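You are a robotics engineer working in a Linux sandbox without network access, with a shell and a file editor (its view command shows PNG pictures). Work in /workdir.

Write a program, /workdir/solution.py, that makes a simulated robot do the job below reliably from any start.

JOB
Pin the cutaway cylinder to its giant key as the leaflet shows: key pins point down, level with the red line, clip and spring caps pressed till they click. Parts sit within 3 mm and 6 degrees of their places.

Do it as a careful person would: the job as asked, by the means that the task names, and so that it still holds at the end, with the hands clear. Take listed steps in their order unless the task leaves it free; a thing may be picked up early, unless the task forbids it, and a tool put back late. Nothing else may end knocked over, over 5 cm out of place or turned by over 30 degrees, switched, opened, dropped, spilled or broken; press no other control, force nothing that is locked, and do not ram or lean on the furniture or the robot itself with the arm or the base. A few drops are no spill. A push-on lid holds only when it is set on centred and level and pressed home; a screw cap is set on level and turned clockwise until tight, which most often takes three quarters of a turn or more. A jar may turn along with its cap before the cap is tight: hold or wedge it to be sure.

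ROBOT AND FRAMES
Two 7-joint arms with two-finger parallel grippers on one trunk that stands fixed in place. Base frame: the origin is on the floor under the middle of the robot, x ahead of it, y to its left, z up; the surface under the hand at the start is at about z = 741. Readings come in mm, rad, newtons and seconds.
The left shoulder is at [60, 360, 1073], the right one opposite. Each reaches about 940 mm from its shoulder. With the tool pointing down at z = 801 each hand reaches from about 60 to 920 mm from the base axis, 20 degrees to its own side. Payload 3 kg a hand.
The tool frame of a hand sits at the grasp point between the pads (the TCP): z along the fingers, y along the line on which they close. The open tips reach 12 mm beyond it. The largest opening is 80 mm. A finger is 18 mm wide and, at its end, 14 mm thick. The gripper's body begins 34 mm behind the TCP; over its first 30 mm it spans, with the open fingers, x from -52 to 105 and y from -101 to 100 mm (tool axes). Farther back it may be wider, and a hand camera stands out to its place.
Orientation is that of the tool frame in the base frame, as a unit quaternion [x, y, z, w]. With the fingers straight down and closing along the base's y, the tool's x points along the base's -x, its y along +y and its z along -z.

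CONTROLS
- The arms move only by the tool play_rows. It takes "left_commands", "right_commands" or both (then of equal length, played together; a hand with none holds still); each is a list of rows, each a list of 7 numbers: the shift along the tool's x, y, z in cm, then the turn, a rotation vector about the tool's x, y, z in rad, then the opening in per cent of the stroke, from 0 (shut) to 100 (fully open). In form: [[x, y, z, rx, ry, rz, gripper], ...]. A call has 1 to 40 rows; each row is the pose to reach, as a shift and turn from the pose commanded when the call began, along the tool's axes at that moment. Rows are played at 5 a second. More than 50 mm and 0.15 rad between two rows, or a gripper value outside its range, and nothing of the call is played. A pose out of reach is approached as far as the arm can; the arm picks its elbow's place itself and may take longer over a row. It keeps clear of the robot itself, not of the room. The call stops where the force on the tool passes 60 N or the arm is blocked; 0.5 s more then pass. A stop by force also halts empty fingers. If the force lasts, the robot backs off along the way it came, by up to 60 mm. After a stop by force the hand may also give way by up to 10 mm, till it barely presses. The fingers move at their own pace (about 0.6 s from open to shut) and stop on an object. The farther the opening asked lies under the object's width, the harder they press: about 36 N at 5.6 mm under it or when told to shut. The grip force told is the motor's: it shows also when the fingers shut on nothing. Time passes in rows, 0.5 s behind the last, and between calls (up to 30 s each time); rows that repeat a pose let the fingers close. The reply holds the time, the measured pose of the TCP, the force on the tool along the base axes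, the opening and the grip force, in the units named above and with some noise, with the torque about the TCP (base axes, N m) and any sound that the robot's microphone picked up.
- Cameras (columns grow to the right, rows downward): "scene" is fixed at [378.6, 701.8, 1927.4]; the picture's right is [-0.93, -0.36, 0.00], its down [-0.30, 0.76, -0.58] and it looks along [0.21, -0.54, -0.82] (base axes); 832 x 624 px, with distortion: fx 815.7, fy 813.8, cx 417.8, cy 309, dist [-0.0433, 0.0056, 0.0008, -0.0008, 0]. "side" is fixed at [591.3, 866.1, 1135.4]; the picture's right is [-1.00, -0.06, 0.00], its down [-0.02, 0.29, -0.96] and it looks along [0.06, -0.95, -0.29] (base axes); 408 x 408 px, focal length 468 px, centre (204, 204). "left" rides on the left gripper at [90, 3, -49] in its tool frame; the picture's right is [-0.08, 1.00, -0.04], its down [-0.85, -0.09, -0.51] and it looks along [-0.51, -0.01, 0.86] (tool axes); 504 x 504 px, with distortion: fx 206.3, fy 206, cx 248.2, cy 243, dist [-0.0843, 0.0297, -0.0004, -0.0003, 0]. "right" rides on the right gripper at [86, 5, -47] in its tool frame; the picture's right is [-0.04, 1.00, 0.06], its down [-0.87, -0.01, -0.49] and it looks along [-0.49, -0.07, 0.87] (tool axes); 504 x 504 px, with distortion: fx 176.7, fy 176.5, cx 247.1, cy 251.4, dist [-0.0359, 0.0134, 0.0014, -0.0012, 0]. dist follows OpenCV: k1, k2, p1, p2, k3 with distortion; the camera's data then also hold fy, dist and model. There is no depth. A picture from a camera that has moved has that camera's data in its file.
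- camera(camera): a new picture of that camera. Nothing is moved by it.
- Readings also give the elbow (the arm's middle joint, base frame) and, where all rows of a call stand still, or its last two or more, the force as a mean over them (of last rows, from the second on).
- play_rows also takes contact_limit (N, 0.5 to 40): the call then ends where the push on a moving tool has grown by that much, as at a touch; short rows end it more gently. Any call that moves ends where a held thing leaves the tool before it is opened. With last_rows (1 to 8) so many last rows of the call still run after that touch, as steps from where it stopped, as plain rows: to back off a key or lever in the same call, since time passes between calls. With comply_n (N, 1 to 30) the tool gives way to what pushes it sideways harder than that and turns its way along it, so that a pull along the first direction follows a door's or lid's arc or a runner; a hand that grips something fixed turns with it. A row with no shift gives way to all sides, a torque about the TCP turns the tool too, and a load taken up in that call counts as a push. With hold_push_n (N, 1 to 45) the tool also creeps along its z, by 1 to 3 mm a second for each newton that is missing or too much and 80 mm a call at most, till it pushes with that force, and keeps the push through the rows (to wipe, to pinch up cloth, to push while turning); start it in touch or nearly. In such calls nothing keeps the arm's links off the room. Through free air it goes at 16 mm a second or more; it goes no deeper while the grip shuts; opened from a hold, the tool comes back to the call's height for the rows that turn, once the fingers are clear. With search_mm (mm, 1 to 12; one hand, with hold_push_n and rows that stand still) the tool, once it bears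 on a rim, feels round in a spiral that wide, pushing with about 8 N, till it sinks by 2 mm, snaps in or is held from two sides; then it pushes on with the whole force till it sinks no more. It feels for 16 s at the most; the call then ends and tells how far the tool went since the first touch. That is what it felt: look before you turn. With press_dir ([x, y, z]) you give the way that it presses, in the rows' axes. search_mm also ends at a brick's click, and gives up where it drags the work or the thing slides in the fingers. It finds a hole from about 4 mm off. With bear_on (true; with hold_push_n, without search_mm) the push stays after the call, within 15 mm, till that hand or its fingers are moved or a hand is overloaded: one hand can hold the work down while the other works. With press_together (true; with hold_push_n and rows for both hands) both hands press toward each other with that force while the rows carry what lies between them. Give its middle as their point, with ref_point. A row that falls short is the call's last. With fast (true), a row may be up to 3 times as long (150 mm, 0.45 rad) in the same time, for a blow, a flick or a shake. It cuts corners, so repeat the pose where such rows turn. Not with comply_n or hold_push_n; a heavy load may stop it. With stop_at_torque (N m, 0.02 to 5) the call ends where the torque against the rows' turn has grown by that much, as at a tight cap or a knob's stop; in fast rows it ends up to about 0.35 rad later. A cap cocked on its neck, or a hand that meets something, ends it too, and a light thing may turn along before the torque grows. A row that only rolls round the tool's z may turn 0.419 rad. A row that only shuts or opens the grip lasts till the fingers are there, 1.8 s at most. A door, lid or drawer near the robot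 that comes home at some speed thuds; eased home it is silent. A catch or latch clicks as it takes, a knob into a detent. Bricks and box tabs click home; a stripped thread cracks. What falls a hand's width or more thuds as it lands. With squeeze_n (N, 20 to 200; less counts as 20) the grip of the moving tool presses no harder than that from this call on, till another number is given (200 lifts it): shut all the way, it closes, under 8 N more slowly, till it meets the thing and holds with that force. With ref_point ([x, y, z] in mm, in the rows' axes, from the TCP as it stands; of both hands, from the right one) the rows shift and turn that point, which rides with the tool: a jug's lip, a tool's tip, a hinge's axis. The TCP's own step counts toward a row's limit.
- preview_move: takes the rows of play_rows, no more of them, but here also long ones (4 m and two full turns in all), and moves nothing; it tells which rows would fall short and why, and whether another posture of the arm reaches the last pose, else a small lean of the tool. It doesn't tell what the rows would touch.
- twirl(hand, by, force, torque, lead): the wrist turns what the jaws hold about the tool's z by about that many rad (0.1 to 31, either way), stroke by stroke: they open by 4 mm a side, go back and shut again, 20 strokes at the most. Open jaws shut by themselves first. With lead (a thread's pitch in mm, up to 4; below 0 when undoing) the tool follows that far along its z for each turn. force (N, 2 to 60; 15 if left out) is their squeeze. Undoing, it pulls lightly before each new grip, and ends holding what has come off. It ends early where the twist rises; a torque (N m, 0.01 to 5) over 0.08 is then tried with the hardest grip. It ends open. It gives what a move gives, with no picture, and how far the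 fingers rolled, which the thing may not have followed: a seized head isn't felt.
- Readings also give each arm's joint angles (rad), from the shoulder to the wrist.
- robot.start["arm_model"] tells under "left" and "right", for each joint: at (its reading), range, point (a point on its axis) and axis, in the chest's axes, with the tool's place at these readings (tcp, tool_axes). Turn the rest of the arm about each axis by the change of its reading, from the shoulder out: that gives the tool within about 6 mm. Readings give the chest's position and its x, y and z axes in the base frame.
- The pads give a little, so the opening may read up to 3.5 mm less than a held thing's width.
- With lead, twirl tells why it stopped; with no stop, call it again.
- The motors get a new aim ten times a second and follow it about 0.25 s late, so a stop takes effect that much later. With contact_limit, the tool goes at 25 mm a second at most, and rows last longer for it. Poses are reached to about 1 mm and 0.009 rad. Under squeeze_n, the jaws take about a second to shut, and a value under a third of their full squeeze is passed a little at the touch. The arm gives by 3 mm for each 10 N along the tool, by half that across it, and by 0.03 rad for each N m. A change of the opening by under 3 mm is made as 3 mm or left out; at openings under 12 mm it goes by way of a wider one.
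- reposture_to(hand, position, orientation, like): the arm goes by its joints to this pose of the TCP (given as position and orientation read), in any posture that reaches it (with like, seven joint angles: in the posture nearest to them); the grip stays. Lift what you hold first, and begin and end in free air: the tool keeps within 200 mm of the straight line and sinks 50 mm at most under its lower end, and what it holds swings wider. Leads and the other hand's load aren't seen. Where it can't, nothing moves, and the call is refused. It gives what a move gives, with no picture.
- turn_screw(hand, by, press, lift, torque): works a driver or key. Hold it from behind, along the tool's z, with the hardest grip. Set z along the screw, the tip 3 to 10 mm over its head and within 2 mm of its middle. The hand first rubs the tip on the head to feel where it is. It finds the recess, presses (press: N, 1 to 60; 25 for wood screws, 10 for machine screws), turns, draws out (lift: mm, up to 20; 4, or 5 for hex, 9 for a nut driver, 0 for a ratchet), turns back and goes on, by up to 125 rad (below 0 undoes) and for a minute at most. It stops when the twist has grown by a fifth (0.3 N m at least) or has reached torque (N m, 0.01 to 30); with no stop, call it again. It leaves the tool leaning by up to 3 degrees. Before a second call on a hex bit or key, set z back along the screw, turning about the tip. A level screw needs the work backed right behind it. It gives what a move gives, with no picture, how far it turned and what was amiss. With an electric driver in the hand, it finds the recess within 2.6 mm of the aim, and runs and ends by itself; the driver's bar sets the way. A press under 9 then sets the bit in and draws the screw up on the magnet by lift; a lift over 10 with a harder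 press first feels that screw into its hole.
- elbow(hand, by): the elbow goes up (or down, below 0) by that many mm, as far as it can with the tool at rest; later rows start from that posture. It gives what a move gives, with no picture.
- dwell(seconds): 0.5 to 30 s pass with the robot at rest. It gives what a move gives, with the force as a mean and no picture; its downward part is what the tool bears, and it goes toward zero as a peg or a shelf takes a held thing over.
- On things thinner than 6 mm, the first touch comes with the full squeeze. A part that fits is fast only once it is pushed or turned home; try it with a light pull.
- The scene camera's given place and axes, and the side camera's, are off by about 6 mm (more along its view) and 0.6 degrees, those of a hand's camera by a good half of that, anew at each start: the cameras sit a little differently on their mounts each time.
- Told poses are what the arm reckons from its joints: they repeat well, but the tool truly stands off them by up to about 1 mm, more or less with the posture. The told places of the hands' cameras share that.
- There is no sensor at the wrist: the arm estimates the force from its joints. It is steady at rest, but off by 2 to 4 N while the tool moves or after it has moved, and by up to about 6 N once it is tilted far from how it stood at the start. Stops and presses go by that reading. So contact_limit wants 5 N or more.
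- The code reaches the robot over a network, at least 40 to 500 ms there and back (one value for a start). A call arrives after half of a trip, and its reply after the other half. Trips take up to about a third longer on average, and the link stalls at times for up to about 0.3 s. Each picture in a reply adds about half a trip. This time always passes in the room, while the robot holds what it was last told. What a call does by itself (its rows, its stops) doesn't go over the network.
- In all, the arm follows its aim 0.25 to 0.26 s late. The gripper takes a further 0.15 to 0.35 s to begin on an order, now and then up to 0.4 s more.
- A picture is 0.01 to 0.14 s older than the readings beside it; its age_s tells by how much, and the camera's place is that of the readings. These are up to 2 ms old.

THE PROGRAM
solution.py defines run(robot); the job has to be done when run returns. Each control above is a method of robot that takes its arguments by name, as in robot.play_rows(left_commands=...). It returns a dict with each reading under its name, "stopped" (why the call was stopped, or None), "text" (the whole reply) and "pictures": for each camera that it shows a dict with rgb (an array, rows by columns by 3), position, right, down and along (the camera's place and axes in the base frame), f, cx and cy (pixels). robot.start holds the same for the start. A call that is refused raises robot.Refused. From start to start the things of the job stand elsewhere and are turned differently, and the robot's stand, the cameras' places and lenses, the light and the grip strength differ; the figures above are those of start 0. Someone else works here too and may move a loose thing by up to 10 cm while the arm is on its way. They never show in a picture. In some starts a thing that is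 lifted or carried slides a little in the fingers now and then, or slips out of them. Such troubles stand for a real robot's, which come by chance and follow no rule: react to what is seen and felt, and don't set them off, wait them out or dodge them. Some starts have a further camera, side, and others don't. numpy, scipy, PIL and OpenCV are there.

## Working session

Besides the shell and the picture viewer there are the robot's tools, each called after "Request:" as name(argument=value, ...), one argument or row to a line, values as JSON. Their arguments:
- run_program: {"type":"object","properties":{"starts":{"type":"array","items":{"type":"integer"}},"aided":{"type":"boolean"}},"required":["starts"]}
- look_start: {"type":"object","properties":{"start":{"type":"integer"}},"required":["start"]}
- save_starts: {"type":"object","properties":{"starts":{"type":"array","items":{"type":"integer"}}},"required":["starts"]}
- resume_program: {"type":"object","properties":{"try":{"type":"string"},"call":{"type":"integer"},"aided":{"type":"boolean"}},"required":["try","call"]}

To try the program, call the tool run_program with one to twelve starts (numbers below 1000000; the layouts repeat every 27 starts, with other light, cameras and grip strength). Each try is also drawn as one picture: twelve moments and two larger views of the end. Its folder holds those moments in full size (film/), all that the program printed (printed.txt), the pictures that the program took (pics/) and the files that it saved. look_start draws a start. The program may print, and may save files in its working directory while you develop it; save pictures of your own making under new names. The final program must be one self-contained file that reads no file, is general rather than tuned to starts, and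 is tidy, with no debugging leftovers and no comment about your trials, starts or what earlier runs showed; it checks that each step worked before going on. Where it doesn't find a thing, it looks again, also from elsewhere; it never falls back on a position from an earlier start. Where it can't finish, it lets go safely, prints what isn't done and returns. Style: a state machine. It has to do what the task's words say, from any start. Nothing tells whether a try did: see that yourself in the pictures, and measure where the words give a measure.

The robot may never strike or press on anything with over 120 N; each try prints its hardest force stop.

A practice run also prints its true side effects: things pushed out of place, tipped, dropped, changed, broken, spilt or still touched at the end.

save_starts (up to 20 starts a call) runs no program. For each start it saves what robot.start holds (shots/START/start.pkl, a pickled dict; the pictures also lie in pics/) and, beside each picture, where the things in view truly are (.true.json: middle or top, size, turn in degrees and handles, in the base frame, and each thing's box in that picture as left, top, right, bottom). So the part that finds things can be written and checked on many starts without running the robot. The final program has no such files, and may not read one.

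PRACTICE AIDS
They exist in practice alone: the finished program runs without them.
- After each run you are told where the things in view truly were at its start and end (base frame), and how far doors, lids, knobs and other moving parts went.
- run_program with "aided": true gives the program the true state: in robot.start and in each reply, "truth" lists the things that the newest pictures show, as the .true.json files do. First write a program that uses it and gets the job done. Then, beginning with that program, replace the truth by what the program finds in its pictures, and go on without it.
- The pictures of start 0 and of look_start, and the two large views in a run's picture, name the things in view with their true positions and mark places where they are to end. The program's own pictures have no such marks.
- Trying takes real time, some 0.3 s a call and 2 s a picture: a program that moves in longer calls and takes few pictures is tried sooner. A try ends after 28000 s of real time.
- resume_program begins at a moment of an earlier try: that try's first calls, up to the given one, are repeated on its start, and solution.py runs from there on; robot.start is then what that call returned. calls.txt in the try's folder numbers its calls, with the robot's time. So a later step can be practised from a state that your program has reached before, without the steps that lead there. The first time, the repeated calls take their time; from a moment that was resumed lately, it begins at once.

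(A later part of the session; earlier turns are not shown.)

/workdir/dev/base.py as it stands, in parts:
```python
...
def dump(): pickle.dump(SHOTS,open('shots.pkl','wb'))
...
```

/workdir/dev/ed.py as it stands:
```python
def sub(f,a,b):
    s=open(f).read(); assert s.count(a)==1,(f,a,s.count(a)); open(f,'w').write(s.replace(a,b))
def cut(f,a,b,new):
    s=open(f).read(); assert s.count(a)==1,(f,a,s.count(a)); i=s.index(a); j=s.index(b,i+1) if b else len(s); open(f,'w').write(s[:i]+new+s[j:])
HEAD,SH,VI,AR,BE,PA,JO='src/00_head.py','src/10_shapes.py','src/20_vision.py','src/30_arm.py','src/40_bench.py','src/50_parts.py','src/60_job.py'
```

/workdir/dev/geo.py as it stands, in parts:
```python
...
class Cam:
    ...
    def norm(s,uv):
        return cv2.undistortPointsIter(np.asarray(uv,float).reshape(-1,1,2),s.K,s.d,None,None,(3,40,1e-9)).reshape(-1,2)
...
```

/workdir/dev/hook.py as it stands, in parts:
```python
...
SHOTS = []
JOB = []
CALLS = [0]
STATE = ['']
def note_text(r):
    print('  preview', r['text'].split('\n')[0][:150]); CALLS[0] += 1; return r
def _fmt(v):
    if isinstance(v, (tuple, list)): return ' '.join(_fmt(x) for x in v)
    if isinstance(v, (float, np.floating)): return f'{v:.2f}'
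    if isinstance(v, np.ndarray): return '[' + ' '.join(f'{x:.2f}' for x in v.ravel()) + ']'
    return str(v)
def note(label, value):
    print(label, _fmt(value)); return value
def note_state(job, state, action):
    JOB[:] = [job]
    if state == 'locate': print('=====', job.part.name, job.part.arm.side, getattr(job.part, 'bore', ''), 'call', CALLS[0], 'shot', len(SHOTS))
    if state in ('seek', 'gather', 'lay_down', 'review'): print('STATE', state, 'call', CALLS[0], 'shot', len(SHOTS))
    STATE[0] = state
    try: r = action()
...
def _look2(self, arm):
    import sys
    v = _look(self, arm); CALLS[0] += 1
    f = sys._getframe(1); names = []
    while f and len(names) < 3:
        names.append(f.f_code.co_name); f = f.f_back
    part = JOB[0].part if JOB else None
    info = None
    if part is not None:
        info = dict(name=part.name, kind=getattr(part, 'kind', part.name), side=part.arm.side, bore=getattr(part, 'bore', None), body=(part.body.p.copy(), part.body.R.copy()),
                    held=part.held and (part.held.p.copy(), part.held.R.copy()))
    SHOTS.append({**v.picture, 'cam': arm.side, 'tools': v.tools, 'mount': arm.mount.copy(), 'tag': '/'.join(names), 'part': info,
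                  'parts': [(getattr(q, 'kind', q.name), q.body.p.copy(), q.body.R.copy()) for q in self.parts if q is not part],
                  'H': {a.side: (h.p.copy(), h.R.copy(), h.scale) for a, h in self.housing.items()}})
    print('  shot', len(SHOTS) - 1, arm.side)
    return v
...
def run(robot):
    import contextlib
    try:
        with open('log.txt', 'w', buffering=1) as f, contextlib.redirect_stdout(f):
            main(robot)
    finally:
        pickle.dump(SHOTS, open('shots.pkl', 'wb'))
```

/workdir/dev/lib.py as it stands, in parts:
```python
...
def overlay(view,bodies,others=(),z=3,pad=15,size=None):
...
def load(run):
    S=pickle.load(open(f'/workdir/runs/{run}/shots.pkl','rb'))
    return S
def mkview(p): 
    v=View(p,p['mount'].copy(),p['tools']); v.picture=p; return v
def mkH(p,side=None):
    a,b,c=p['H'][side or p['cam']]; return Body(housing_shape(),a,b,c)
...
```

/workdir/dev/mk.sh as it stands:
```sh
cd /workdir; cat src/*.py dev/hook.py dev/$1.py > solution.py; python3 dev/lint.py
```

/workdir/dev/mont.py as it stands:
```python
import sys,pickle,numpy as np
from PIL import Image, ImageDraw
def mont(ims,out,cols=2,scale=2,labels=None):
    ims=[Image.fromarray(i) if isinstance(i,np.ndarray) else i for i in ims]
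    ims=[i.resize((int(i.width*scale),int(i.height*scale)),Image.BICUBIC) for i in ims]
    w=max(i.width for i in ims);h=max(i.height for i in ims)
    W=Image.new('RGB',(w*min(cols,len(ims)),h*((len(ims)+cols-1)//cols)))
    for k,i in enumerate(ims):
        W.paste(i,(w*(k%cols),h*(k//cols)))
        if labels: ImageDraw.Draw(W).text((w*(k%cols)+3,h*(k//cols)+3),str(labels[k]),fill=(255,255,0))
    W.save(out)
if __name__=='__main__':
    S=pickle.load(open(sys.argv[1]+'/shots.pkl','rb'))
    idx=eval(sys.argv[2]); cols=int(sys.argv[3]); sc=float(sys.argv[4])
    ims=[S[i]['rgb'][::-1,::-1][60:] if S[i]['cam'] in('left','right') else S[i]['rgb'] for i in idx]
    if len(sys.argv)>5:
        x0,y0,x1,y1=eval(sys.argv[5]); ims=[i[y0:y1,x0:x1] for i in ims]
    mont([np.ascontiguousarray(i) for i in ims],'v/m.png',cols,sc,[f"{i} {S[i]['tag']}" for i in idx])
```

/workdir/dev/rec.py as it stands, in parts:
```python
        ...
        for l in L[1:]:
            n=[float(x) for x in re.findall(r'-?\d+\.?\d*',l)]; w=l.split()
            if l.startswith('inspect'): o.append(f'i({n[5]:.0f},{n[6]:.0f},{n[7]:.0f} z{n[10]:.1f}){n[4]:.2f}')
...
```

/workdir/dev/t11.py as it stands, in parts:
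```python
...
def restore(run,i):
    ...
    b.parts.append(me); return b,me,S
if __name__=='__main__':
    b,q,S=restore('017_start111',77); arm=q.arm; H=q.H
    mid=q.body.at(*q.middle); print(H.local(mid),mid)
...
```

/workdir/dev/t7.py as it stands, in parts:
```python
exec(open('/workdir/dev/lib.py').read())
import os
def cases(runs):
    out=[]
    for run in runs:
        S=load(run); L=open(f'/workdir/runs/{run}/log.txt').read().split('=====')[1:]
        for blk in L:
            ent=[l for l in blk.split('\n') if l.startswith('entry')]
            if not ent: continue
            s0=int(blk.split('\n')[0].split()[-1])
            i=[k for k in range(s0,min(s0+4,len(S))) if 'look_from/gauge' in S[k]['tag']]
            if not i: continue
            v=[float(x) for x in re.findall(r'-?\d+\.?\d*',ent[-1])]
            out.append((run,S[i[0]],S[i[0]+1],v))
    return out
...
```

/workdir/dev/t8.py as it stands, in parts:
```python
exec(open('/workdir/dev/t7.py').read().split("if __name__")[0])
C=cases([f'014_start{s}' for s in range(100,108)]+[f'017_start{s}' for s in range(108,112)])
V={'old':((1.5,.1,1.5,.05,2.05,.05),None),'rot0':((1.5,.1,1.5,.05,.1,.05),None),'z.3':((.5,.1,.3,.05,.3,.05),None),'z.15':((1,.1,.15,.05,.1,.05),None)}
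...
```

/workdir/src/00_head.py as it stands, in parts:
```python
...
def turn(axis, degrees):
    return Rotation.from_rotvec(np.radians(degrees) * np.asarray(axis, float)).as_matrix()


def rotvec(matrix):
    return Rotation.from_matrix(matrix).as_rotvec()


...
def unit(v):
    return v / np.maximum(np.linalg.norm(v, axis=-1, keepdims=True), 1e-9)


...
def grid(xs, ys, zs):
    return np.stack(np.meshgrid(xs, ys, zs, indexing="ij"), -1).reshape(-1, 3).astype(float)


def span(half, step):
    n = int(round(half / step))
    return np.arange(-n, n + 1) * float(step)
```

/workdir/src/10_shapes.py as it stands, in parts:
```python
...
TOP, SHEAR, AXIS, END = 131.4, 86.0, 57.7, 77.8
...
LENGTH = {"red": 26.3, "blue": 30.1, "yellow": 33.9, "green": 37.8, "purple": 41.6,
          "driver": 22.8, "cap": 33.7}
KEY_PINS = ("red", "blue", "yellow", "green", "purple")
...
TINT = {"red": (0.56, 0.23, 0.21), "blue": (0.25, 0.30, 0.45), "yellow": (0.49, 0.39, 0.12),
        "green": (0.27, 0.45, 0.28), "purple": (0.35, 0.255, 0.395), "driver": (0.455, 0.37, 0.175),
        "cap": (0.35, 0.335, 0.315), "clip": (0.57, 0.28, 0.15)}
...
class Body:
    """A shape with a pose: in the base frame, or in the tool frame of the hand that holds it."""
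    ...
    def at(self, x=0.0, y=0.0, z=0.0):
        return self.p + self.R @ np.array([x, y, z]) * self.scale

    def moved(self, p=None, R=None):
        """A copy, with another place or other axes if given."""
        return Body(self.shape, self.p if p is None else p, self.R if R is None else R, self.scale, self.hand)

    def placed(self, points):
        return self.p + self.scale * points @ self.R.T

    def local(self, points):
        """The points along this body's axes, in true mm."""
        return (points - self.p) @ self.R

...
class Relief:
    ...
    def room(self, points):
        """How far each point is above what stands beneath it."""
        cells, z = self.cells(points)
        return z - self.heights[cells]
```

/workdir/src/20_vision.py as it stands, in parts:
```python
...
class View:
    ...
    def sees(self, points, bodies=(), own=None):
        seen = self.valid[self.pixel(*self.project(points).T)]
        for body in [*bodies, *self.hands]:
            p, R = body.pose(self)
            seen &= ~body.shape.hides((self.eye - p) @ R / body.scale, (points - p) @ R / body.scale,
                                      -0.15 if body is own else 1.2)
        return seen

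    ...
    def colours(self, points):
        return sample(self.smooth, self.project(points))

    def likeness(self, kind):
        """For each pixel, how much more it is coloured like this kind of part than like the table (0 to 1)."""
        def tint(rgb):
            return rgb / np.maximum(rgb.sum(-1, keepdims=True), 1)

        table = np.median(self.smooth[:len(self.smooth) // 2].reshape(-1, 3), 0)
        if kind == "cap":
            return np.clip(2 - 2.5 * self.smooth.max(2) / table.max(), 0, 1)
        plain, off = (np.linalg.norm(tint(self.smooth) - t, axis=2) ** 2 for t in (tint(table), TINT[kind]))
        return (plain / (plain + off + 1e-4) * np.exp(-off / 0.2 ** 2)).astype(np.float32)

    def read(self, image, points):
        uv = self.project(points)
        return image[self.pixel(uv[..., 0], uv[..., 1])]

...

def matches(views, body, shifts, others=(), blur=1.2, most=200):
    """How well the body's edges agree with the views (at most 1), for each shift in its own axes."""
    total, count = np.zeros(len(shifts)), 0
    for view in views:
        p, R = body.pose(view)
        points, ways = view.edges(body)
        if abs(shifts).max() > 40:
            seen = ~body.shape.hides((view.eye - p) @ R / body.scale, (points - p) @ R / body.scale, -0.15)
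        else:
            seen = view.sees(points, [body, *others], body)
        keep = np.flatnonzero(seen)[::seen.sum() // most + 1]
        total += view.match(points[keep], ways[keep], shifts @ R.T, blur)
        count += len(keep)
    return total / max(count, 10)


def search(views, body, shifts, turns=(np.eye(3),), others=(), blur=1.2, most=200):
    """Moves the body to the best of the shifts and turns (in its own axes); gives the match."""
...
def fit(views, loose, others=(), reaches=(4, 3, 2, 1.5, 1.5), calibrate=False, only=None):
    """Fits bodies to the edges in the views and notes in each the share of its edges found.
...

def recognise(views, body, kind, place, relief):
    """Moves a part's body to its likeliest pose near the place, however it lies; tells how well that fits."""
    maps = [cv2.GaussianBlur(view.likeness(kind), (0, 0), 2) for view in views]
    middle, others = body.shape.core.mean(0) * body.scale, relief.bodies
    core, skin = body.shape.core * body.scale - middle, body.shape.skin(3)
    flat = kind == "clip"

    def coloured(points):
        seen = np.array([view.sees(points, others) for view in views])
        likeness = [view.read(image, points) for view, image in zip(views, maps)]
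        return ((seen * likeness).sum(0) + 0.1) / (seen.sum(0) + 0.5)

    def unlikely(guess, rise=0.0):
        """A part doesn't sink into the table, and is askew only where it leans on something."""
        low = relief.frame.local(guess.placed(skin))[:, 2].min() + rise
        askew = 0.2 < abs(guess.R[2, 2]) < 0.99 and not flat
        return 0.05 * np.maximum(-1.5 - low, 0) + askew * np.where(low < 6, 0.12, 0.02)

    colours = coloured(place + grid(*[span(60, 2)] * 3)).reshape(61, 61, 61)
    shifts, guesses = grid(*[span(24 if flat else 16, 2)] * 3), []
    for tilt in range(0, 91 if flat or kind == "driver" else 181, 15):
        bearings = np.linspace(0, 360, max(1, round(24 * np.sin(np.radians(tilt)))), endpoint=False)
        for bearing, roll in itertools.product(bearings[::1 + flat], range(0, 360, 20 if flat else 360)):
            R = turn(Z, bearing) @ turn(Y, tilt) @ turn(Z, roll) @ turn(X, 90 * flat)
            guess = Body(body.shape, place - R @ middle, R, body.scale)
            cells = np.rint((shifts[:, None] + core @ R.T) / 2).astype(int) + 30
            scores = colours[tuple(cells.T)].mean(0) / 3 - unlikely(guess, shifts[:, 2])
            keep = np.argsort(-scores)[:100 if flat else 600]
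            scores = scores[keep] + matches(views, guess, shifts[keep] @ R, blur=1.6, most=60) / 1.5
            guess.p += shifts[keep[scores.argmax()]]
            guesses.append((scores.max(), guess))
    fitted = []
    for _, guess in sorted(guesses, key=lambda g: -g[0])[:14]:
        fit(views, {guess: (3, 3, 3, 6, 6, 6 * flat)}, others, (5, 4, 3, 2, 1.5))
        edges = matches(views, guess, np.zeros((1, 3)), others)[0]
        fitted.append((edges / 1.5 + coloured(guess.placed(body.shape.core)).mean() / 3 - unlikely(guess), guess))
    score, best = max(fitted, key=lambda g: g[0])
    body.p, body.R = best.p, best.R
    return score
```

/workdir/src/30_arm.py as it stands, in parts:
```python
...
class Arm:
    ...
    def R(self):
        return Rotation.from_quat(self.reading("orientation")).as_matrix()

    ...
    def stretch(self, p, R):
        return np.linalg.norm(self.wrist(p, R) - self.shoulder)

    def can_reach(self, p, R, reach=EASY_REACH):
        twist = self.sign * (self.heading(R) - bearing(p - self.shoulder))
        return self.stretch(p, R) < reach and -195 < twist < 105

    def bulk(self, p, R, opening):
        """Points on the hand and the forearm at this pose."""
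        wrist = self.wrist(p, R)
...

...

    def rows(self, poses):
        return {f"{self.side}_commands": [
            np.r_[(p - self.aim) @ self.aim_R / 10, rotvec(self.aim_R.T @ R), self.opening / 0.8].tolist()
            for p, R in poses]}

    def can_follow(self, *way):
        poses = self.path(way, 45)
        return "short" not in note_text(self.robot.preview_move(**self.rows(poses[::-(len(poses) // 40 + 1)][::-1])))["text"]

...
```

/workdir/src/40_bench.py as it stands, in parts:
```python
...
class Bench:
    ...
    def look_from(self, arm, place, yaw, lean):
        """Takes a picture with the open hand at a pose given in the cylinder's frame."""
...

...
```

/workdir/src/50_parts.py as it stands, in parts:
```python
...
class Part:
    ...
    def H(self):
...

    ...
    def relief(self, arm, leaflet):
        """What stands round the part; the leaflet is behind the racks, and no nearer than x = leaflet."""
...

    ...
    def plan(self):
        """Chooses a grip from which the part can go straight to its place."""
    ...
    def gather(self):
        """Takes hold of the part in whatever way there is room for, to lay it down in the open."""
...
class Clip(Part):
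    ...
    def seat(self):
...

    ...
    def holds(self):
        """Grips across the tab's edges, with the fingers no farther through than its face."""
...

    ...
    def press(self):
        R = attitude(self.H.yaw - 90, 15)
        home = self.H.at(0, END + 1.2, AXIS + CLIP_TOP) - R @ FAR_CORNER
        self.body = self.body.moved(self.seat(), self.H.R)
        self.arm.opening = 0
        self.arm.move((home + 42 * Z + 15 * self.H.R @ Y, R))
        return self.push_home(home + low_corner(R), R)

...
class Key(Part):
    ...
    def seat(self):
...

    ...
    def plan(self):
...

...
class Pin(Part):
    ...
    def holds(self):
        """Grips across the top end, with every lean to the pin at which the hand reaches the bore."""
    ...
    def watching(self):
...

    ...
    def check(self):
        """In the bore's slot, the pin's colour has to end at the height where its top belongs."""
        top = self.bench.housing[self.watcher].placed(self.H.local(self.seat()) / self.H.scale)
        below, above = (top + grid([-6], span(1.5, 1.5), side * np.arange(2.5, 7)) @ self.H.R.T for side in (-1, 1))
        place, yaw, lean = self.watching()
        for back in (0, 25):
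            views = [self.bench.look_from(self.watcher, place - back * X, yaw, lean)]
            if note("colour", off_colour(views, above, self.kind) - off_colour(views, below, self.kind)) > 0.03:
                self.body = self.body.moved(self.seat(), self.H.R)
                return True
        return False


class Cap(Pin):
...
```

```bash
cd /workdir && grep -h 'preview' runs/021_*/log.txt | sed 's/[0-9]\+/N/g' | cut -c1-150 | sort | uniq -c | sort -rn | head -8; grep -n preview runs/021_start6/calls.txt | sed -n 4,6p | cut -c1-300; grep -n -A1 'grip.* 169' runs/021_start6/log.txt | head -6 | cut -c1-250
```

```text
     78   preview every row is in reach
     26   preview left hand would fall short: row N, N, N, N, N, N (row N: joint N at its end (N is at the shoulder); short by N.N mm and N.N rad; another pos
     21   preview right hand would fall short: row N, N, N, N, N, N (row N: joint N at its end (N is at the shoulder); short by N.N mm and N.N rad; another po
      9   preview left hand would fall short: row N, N, N, N, N, N, N (row N: joint N at its end (N is at the shoulder); short by N.N mm and N.N rad; another 
      4   preview left hand would fall short: row N, N, N, N, N (row N: joint N at its end (N is at the shoulder); short by N.N mm and N.N rad; another postur
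      3   preview left hand would fall short: row N, N, N, N, N, N, N, N (row N: joint N at its end (N is at the shoulder); short by N.N mm and N.N rad; anot
      2   preview right hand would fall short: row N, N, N, N, N, N, N, N (row N: joint N at its end (N is at the shoulder); short by N.N mm and N.N rad; anot
      2   preview right hand would fall short: row N, N, N, N, N, N, N, N (row N: joint N at its end (N is at the shoulder); short by N.N mm and N.N rad; ano
174:174 353.4 s preview_move
175:175 354.3 s preview_move
176:176 354.4 s preview_move
208:grip 6 [-164.46 -15.46 14.63] 169.32 -49.07 23.70 3.90
209-  preview right hand would fall short: row 17, 18, 19, 20, 21, 22 (row 17: joint 7 at its end (1 is at the shoulder); short by 0.0 mm and 1.676 rad; another pos
210:grip 2 [-164.08 -15.53 14.79] 169.32 -45.07 23.70 3.42
211-  preview right hand would fall short: row 16, 17, 18, 19, 20, 21 (row 16: joint 7 at its end (1 is at the shoulder); short by 1.0 mm and 1.71 rad; another post
--
214:grip 2000 [-151.54 -17.90 11.80] 169.32 -0.00 24.39 6.86
```

```bash
cd /workdir && grep -h 'preview.*short' runs/021_*/log.txt | grep -o 'row [0-9]*: [a-z0-9 ]*' | cut -d: -f2 | sort | uniq -c; cat > dev/t12.py <<'E'
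exec(open('/workdir/dev/lib.py').read())
import collections
D=collections.defaultdict(list); ims=[]
for run in [f'017_start{s}' for s in range(108,112)]+[f'021_start{s}' for s in range(3,7)]+[f'014_start{s}' for s in range(100,108)]:
    for p in load(run):
        q=p['part']
        if not q or q['kind'] in('cap','key','clip') or p['cam']==q['side']: continue
        state='after' if 'check' in p['tag'] else 'before' if 'gauge' in p['tag'] else None
        if not state: continue
        v=mkview(p); H=mkH(p); k=q['kind']; top=H.at(0,q['bore'],SHEAR+LENGTH[k]*(k=='driver'))
        P=top+grid([-6],span(12,.5)[::-1],np.arange(10,-24,-.5))@H.R.T
        im=v.colours(P).reshape(49,-1,3).transpose(1,0,2)
        D[k,state].append((run,im))
pickle.dump(dict(D),open('/tmp/t12.pkl','wb'))
for k in [*KEY_PINS,'driver']:
    for s in('before','after'):
        L=D[k,s]; L=[L[i] for i in np.linspace(0,len(L)-1,12).astype(int)]
        ims+= [np.clip(i*1.3,0,255).astype(np.uint8) for _,i in L]
mont(ims,'v/m.png',24,1.15)
E
python3 dev/t12.py
```

```text
     71  joint 7 at its end 
      2  the arm is stretched
      1  the arm would meet the other arm
```

View /workdir/v/m.png

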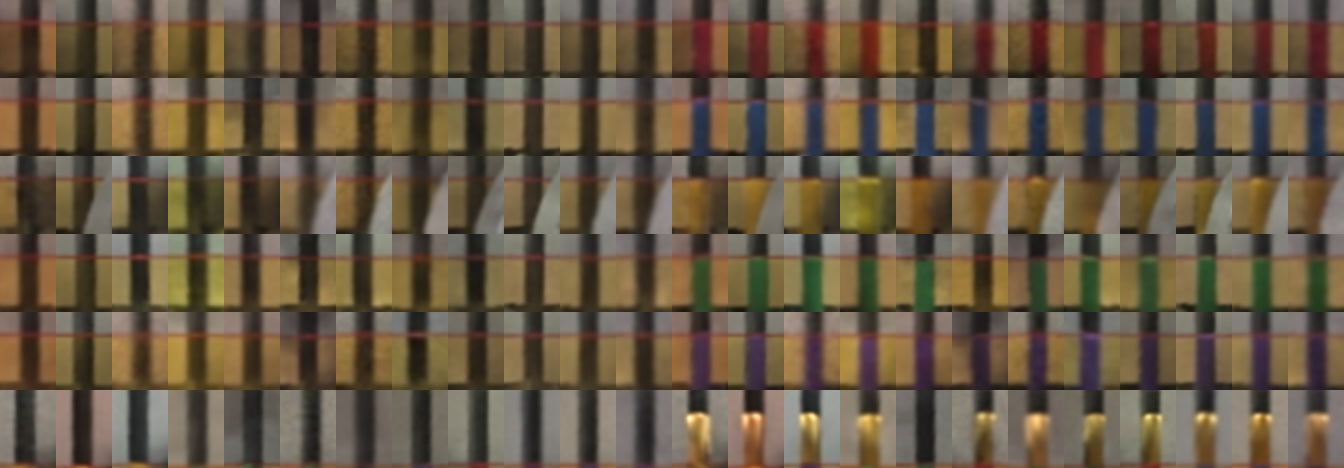

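```bash
cd /workdir && cat > /tmp/a.py <<'E'
exec(open('/workdir/dev/lib.py').read())
D=pickle.load(open('/tmp/t12.pkl','rb'))
for k in [*KEY_PINS,'driver']:
    hue=unit(np.array(TINT[k])-1/3)
    for s in('before','after'):
        m=[];m2=[]
        for run,im in D[k,s]:
            ab=np.median(im[6:15,22:27].reshape(-1,3),0); be=np.median(im[26:35,22:27].reshape(-1,3),0)
            wall=np.median(im[2:15,[*range(4,10),*range(39,45)]].reshape(-1,3),0)
            m.append((be-ab)@hue); m2.append(((be-ab)/wall)@hue)
        f=(lambda a:np.sort(a)[-4:]) if s=='before' else (lambda a:np.sort(a)[:6])
        print(k,s,len(m),f(m),f(m2))
E
python3 /tmp/a.py
```

```text
red before 13 [ 8.65  9.16 10.04 11.44] [0.1  0.1  0.12 0.13]
red after 14 [ 9.44 27.41 29.3  29.34 31.71 31.87] [0.11 0.3  0.32 0.35 0.35 0.35]
blue before 13 [-8.28 -5.75 -3.47 -3.27] [-0.09 -0.08 -0.05 -0.04]
blue after 13 [15.59 16.38 18.73 20.75 21.9  22.56] [0.18 0.2  0.22 0.24 0.25 0.25]
yellow before 14 [10.09 10.22 11.2  12.84] [0.11 0.11 0.14 0.14]
yellow after 14 [27.4  30.6  34.25 39.78 43.36 43.5 ] [0.34 0.38 0.41 0.43 0.45 0.45]
green before 14 [1.23 1.93 2.31 2.47] [0.02 0.02 0.03 0.03]
green after 16 [ 0.61  0.81 14.39 16.29 18.6  19.87] [0.01 0.01 0.18 0.19 0.2  0.2 ]
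purple before 13 [-2.72 -2.13 -1.97 -1.77] [-0.04 -0.03 -0.03 -0.02]
purple after 13 [ 9.33 12.16 12.25 12.83 14.65 15.6 ] [0.13 0.14 0.15 0.16 0.16 0.16]
driver before 60 [1.28 1.59 1.59 1.88] [0.01 0.01 0.02 0.02]
driver after 62 [-0.47  0.07 31.46 36.09 36.51 37.82] [-0.   -0.    0.25  0.33  0.33  0.35]
```

```bash
cd /workdir && python3 - <<'E'
exec(open('dev/ed.py').read())
cut(PA,"""        \"\"\"In the bore's slot, the pin's colour""","""                self.body = self.body.moved(self.seat(), self.H.R)
                return True""","""        \"\"\"In the bore's slot, the pin's colour has to end at the height where its top belongs.\"\"\"
        top = self.bench.housing[self.watcher].placed(self.H.local(self.seat()) / self.H.scale)
        patches = [top + grid([-6], y + span(1, 1), side * np.arange(3, 7.5)) @ self.H.R.T
                   for y, side in ((0, -1), (0, 1), (9, 1))]
        # Brass tinges even an empty slot red and yellow.
        least = 0.21 if self.kind in ("red", "yellow") else 0.07
        place, yaw, lean = self.watching()
        for back in (0, 25):
            view = self.bench.look_from(self.watcher, place - back * X, yaw, lean)
            below, above, wall = (np.median(view.colours(patch), 0) for patch in patches)
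            if note("colour", (below - above) / wall @ unit(np.subtract(TINT[self.kind], 1 / 3)) - least) > 0:
""")
sub(AR,"""    def rows(self, poses):
        return {f"{self.side}_commands": [
            np.r_[(p - self.aim) @ self.aim_R / 10, rotvec(self.aim_R.T @ R), self.opening / 0.8].tolist()
            for p, R in poses]}
""","""    def rows(self, poses):
        rows, last = [], np.zeros(3)
        for p, R in poses:
            twist = rotvec(self.aim_R.T @ R)
            last = twist if np.linalg.norm(twist - last) < np.pi else twist - 2 * np.pi * unit(twist)
            rows.append(np.r_[(p - self.aim) @ self.aim_R / 10, last, self.opening / 0.8].tolist())
        return {f"{self.side}_commands": rows}
""")
sub('dev/hook.py',"'H': {a.side","'fix': [(b.p.copy(), b.R.copy()) for b in self.fixtures], 'truth': TRUTH[0], 'H': {a.side")
sub('dev/hook.py',"STATE = ['']","STATE = ['']\nTRUTH = [None]")
sub('dev/hook.py',"    import contextlib\n","""    import contextlib
    class Wrap:
        def __getattr__(self, k, r=robot): return getattr(r, k)
        def camera(self, r=robot, **k):
            x = r.camera(**k); TRUTH[0] = x.get('truth'); return x
    robot = Wrap()
""")
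sub('dev/hook.py',"    print(label, _fmt(value)); return value","""    print(label, _fmt(value))
    if label == 'inspect' and TRUTH[0]:
        q = JOB[0].part; T = [t for s in SHOTS[-3:] for t in s['truth'] if t['name'] == {'key': 'giant key'}.get(q.name, q.name)]
        if T:
            t = min(T, key=lambda t: np.linalg.norm(q.H.local(t['centre']) - value[3])); print('true', _fmt(q.H.local(t['centre'])), t['tilt'])
    return value""")
E
cat > dev/t13.py <<'E'
exec(open('/workdir/dev/t11.py').read().split("if __name__=='__main__':\n    b,q")[0])
def inspects(run):
    out=[]; shots=[]
    for l in open(f'/workdir/runs/{run}/log.txt'):
        if l.startswith('  shot'): shots.append(int(l.split()[1]))
        n=[float(x) for x in re.findall(r'-?\d+\.?\d*',l)]
        if l.startswith('inspect'): out.append([run,shots[-1],n,None])
        if l.startswith('true'): out[-1][3]=n
    return out
load=cache(load)
def work(a):
    run,i,n,T=a; b,q,S=restore(run,i); arm=b.arms[S[i]['cam']]; H=q.H
    views=[mkview(p) for p in S[i-2:i+1] if p['tag'].startswith('inspect')]
    if len(views)<3: return None
    rel=q.relief(arm,400); s=recognise(views,q.body,q.kind,H.p+H.R@n[:3],rel); m=H.local(q.body.at(*q.middle))
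    ims=[overlay(v,[q.body],rel.bodies,size=(125,125),pad=14) for v in views]
    return run[4:].replace('start',''),i,q.kind[:3],n[4],s,m,q.body.R[2,2],np.linalg.norm(m-n[5:8]),T,ims
if __name__=='__main__':
    import multiprocessing as mp
    cv2.setNumThreads(0)
    A=[a for r in sys.argv[1:] for a in inspects(r.split('/')[-1])]; B=[]
    for a in A:
        if not any(a[0]==c[0] and np.linalg.norm(np.subtract(a[2][5:8],c[2][5:8]))<3 for c in B): B.append(a)
    R=[r for r in mp.Pool(2).map(work,B,chunksize=8) if r]; pickle.dump(R,open('/tmp/t13.pkl','wb'))
    R.sort(key=lambda r:r[4])
    mont([r[-1][1] for r in R],'v/m.png',11,1,[f'{r[0]}.{r[1]} {r[2]} {r[3]:.2f}>{r[4]:.2f}' for r in R])
E
export OMP_NUM_THREADS=1; time timeout 570 python3 dev/t13.py runs/021_* runs/017_start111
```

```text
real	4m15.850s
user	7m25.855s
sys	0m26.385s
```

View /workdir/v/m.png

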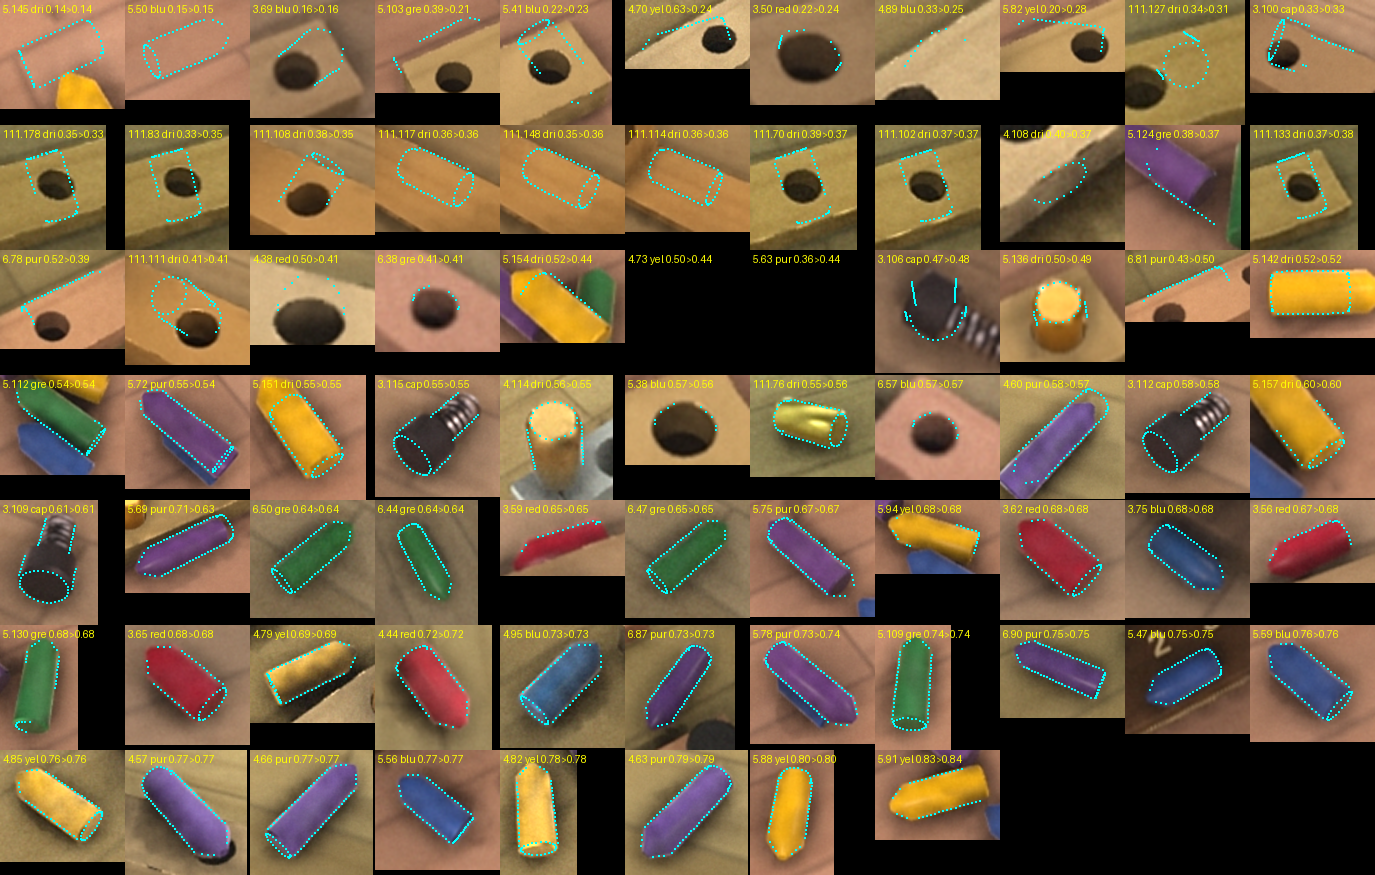

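```bash
cd /workdir && python3 - <<'E'
exec(open('dev/ed.py').read())
sub(VI,"""        plain, off = (np.linalg.norm(tint(self.smooth) - t, axis=2) ** 2 for t in (tint(table), TINT[kind]))
""","""        off, *plain = (np.linalg.norm(tint(self.smooth) - t, axis=2) ** 2 for t in (TINT[kind], tint(table), 1 / 3))
        plain = np.minimum(*plain)
""")
sub(VI,"than like the table (0 to 1)","than grey or like the table (0 to 1)")
sub(VI,"def matches(views, body, shifts, others=(), blur=1.2, most=200):","def matches(views, body, shifts, others=(), blur=1.2, most=200, least=10):")
sub(VI,"return total / max(count, 10)","return total / max(count, least)")
cut(VI,"def recognise(",None,'''def recognise(views, body, kind, place, relief):
    """Moves a part's body to its likeliest pose near the place, however it lies; tells how well that fits."""
    maps = [cv2.GaussianBlur(view.likeness(kind), (0, 0), 2) for view in views]
    middle, others = body.shape.core.mean(0) * body.scale, relief.bodies
    core, skin = body.shape.core * body.scale - middle, body.shape.skin(3)
    flat = kind == "clip"

    def coloured(points):
        """For each point, the sum of its likeness over the views that see it, and their number."""
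        seen = np.array([view.sees(points, others) for view in views])
        return np.array([(seen * [view.read(image, points) for view, image in zip(views, maps)]).sum(0), seen.sum(0)])

    def colour_score(likeness, seen):
        return likeness.sum(0) / (seen.sum(0) + 4) / 3

    def unlikely(guess, rise=0.0):
        """A part doesn't sink into the table, and is askew only where it leans on something."""
        low = relief.frame.local(guess.placed(skin))[:, 2].min() + rise
        askew = 0.2 < abs(guess.R[2, 2]) < 0.99 and not flat
        return 0.05 * np.maximum(-1.5 - low, 0) + askew * np.where(low < 6, 0.12, 0.02)

    colours = coloured(place + grid(*[span(60, 2)] * 3)).reshape(2, 61, 61, 61)
    shifts, guesses = grid(span(26, 2), span(26, 2), span(16, 2)), []
    for tilt in range(0, 91 if flat or kind == "driver" else 181, 15):
        headings = np.linspace(0, 360, max(1, round(24 * np.sin(np.radians(tilt)))), endpoint=False)
        for heading, roll in itertools.product(headings[::1 + flat], range(0, 360, 20 if flat else 360)):
            R = turn(Z, heading) @ turn(Y, tilt) @ turn(Z, roll) @ turn(X, 90 * flat)
            guess = Body(body.shape, place - R @ middle, R, body.scale)
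            i, j, k = (np.rint((shifts[:, None] + core @ R.T) / 2).astype(int) + 30).T
            scores = colour_score(*colours[:, i, j, k]) - unlikely(guess, shifts[:, 2])
            keep = np.argsort(-scores)[:100 if flat else 600]
            scores = scores[keep] + matches(views, guess, shifts[keep] @ R, blur=1.6, most=60) / 1.5
            guess.p += shifts[keep[scores.argmax()]]
            guesses.append((scores.max(), guess))
    fitted = []
    for _, guess in sorted(guesses, key=lambda g: -g[0])[:16]:
        fit(views, {guess: (3, 3, 3, 6, 6, 6 * flat)}, others, (5, 4, 3, 2, 1.5))
        edges = matches(views, guess, np.zeros((1, 3)), others, least=30 * len(views))[0]
        points = guess.placed(body.shape.core)
        buried = np.mean(relief.room(points) < -2) > 0.6 and abs(guess.R[2, 2]) < 0.95
        fitted.append((edges / 1.5 + colour_score(*coloured(points)) - unlikely(guess) - 0.1 * buried, guess))
    score, best = max(fitted, key=lambda g: g[0])
    body.p, body.R = best.p, best.R
    return score
''')
sub('dev/t13.py',"    R=[r for r in mp","    B=[a for k,a in enumerate(B) if (a[2][4]<.66 or k%3==0) and (a[1]<118 or '111' not in a[0])]\n    R=[r for r in mp")
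E
export OMP_NUM_THREADS=1; time timeout 570 python3 dev/t13.py runs/021_* runs/017_start111
```

```text
real	3m20.394s
user	5m55.434s
sys	0m16.273s
```

View /workdir/v/m.png

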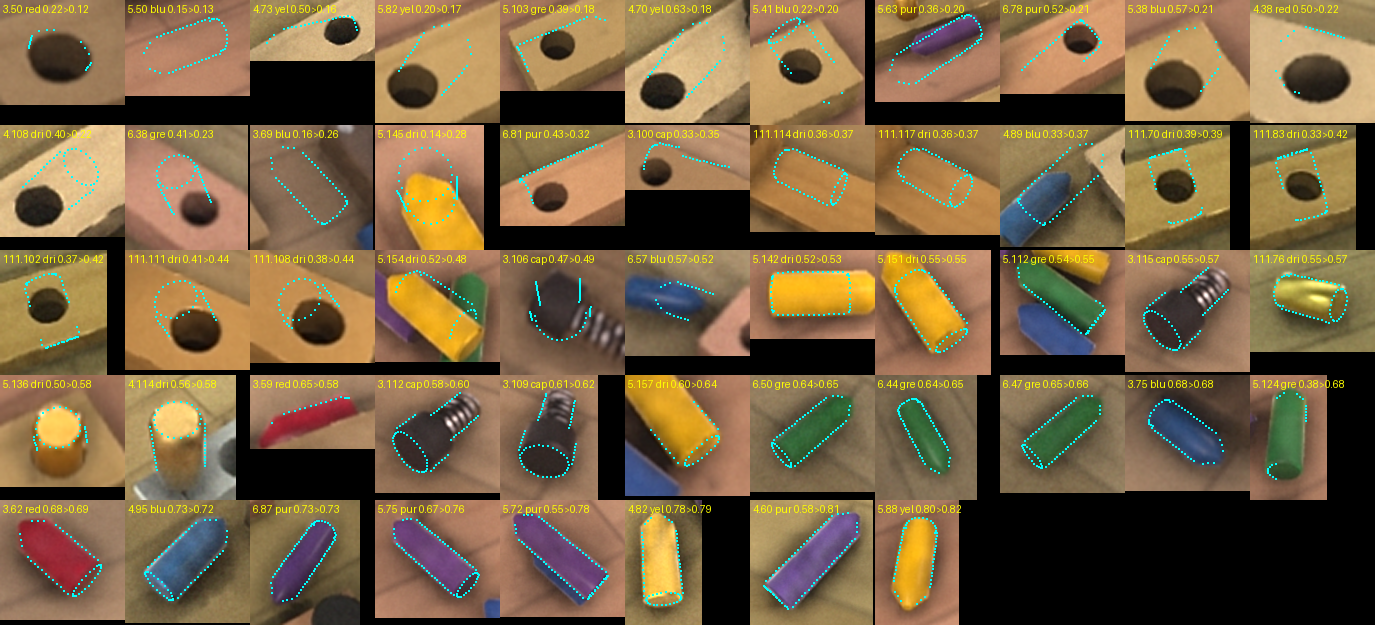

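```bash
cd /workdir && cat > /tmp/a.py <<'E'
exec(open('/workdir/dev/t13.py').read().split("if __name__=='__main__':\n    import")[0])
a=[a for a in inspects('021_start3') if a[1]==106][0]; run,i,n,T=a; print(n)
b,q,S=restore(run,i); H=q.H; views=[mkview(p) for p in S[i-2:i+1]]; rel=q.relief(b.right,400)
s=recognise(views,q.body,q.kind,H.p+H.R@n[:3],rel); print(s,H.local(q.body.p),q.body.R[:,2]@H.R)
ims=[overlay(v,[q.body],rel.bodies,size=(300,300),pad=40) for v in views]
best=[]
for hd in range(0,360,15):
    R=turn(Z,hd)@turn(Y,82); g=Body(q.body.shape,H.p+H.R@[31,-157,9]+5.7*R[:,2],R,H.scale)
    search(views,g,grid(*[span(6,1)]*3),others=rel.bodies); fit(views,{g:(3,3,3,6,6,0)},rel.bodies); best.append((matches(views,g,np.zeros((1,3)),rel.bodies)[0],hd,g))
e,hd,g=max(best,key=lambda x:x[0]); print(e,hd,H.local(g.p),g.R[:,2],matches(views,q.body,np.zeros((1,3)),rel.bodies))
ims+=[overlay(v,[g],rel.bodies,size=(300,300),pad=40) for v in views]
mont(ims,'v/m.png',3,1)
E
python3 /tmp/a.py; for r in 021_start3:57 021_start4:71 021_start5:95 021_start5:113; do awk -v s="shot ${r#*:}" '{a[NR]=$0} $0 ~ "FAILED gather" && $0 ~ s"$" {for(i=NR-5;i<NR;i++) print substr(a[i],1,170); print ""}' runs/${r%:*}/log.txt; done
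```

```text
[30.33, -154.68, 7.0, 0.81, 0.47, 30.78, -157.03, 5.47, 0.07, 0.05, -1.0]
0.4933986127965868 [  31.3  -156.78   -0.53] [ 0.08  0.04 -1.  ]
0.45186304290909574 90 [  29.15 -150.47   12.38] [0.06 0.97 0.23] [0.33]
  [541.3] l at [-27.80 176.14 43.02] err [0.41 -0.22 -0.18] [-0.09 0.09 -0.05] f [0.6 0.4 0.9] w 40.9 14
  [543.9] l at [-28.16 175.42 18.52] err [0.01 -0.92 0.32] [-0.09 0.09 -0.05] f [0.5 0.8 0.4] w 40.9 12
  [546.2] l at [-28.27 175.61 18.12] err [-0.09 -0.72 -0.08] [-0.09 0.09 -0.05] f [ 0.3  2.7 -0.2] w 0.0 
  [548.5] l at [-28.27 175.61 18.22] err [-0.09 -0.72 0.02] [-0.09 0.09 -0.05] f [ 0.   2.8 -0.1] w 41.2 
  [550.6] l at [-28.61 176.20 62.92] err [-0.39 -0.12 -0.28] [-0.09 0.09 -0.05] f [ 1.5 -0.4 -0.4] w 41.2 

  [767.0] l at [-45.82 311.92 71.58] err [0.38 0.20 0.64] [0.16 -0.04 0.26] f [0.7 0.3 1.7] w 79.6 14
  shot 70 left
inspect [-60.25 291.06 20.94] 0.50 0.63 [-69.30 276.46 7.15] [-0.01 -1.00 0.04]
FAILED plan call 310 shot 71
STATE gather call 310 shot 71

  preview every row is in reach
  [1226.7] l at [-151.21 15.42 161.77] err [0.24 0.49 0.25] [0.00 0.00 0.01] f [-1.4 -0.9 -0.2] w 29.6 
  [1233.4] l at [-151.79 14.89 36.87] err [-0.36 -0.01 0.07] [0.00 0.00 0.12] f [-1.9 -2.2 -0.9] w 29.6 14
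  [1235.5] l at [-151.58 14.80 23.97] err [-0.16 -0.11 12.17] [0.00 0.00 0.12] f [-0.9 -1.9  0.8] w 29.6 12 stopped in row 7 (left hand): TOUCH
  [1237.2] l at [-152.18 14.78 56.37] err [-0.76 -0.11 -0.43] [0.00 0.00 0.12] f [-0.2 -1.3 -0.7] w 29.6 

  preview every row is in reach
  [1502.3] l at [-164.64 18.27 161.67] err [0.10 0.46 0.15] [-0.10 0.24 -0.07] f [-1.2 -1.6 -1.9] w 34.2 
  [1509.0] l at [-164.81 17.66 36.57] err [-0.10 -0.14 -0.23] [-0.10 0.24 0.04] f [-1.9 -1.9  0.2] w 34.2 14
  [1511.2] l at [-163.08 16.93 23.57] err [1.60 -0.94 11.77] [0.21 -0.25 0.16] f [-0.9 -1.2  2.2] w 34.4 12 stopped in row 7 (left hand): TOUCH
  [1512.9] l at [-165.00 17.46 55.97] err [-0.30 -0.34 -0.83] [-0.01 -0.11 0.16] f [-0.5 -0.8 -0.5] w 34.2 
```

View /workdir/v/m.png

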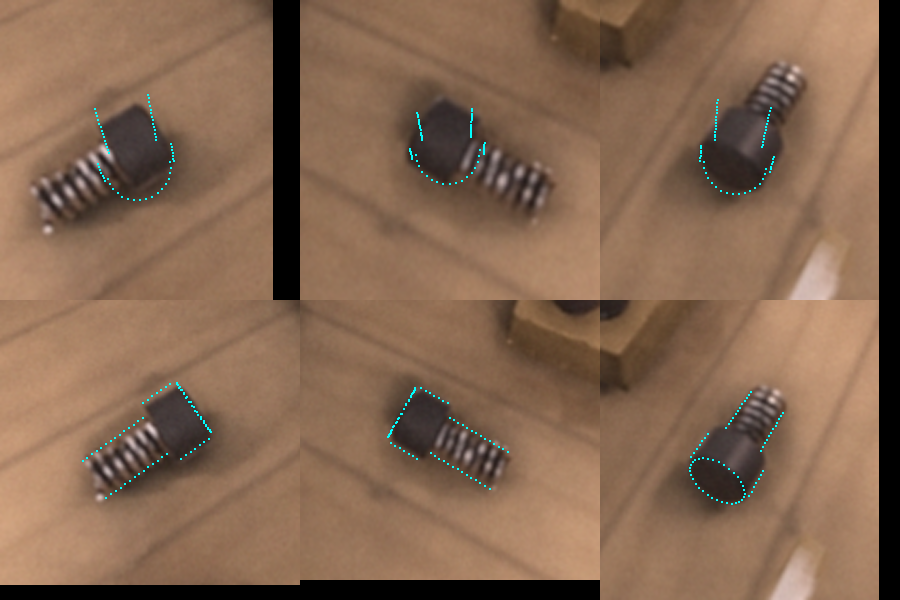

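```bash
cd /workdir && python3 - <<'E'
exec(open('dev/ed.py').read())
sub(VI,"askew = 0.2 < abs","askew = 0.32 < abs")
E
cat > /tmp/a.py <<'E'
exec(open('/workdir/dev/t13.py').read().split("if __name__=='__main__':\n    import")[0])
for run,i in (('021_start4',63),('021_start4',66),('021_start4',47),('021_start3',78)):
    a=[a for a in inspects(run) if a[1]==i][0]; run,i,n,T=a
    b,q,S=restore(run,i); H=q.H; views=[mkview(p) for p in S[i-2:i+1]]; arm=q.arm; rel=q.relief(arm,400)
    s=recognise(views,q.body,q.kind,H.p+H.R@n[:3],rel); print(s,H.local(q.body.p),q.body.R[:,2]@H.R, q.plan(),q.gather())
    for body,p,R,lean,lc in q.holds():
        if R[2,2]<-.63 and lean>42:
            B=arm.bulk(p,R,23); r=rel.room(B); print(' ',lean,round(arm.heading(R)),arm.can_reach(p,R),round(arm.stretch(p,R)),round(r.min(),1),(B[r.argmin()]-p)@R,H.local(B[r.argmin()]))
E
python3 /tmp/a.py
```

```text
0.7830475262824506 [-131.65  -25.05    6.37] [ 0.94 -0.33  0.01] False True
  43 -15 False 724 -98.7 [ -68.   34. -106.] [ -5.82 -33.01  29.87]
  45 -15 False 718 -94.4 [ -68.   34. -106.] [ -6.85 -32.65  34.17]
  47 -15 False 712 -90.1 [ -68.     40.33 -106.  ] [ -5.94 -26.26  38.44]
0.7625354638087876 [-172.17  -10.9     5.63] [-0.94  0.33 -0.02] True True
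  43 165 True 530 -8.7 [ -9.  -25.8  11.5] [-159.01   11.83   -8.69]
  45 165 True 531 -8.8 [ -9.  -25.8  11.5] [-159.31   11.94   -8.77]
  47 165 True 531 -8.8 [ -9.  -25.8  11.5] [-159.6    12.04   -8.83]
0.8025121219548179 [ 169.11 -315.84    5.18] [-0.47  0.88 -0.06] False False
  43 122 False 773 -21.2 [-19.  68. -39.] [  88.13 -308.86   15.3 ]
  45 122 False 773 -19.7 [-19.  68. -39.] [  88.4  -309.36   16.77]
  47 122 False 774 -18.3 [-19.  68. -39.] [  88.7  -309.92   18.23]
0.6769644106411702 [ -0.95 103.94   6.21] [ 0.99 -0.11 -0.03] False False
  43 -10 False 876 -139.0 [ -9.   -25.8    8.75] [-5.81 78.51 -6.28]
  45 -10 False 869 -139.1 [ -9.   -25.8    8.75] [-5.56 78.49 -6.29]
  47 -10 False 861 -141.0 [ -9.  -25.8  11.5] [-7.26 78.67 -8.23]
```

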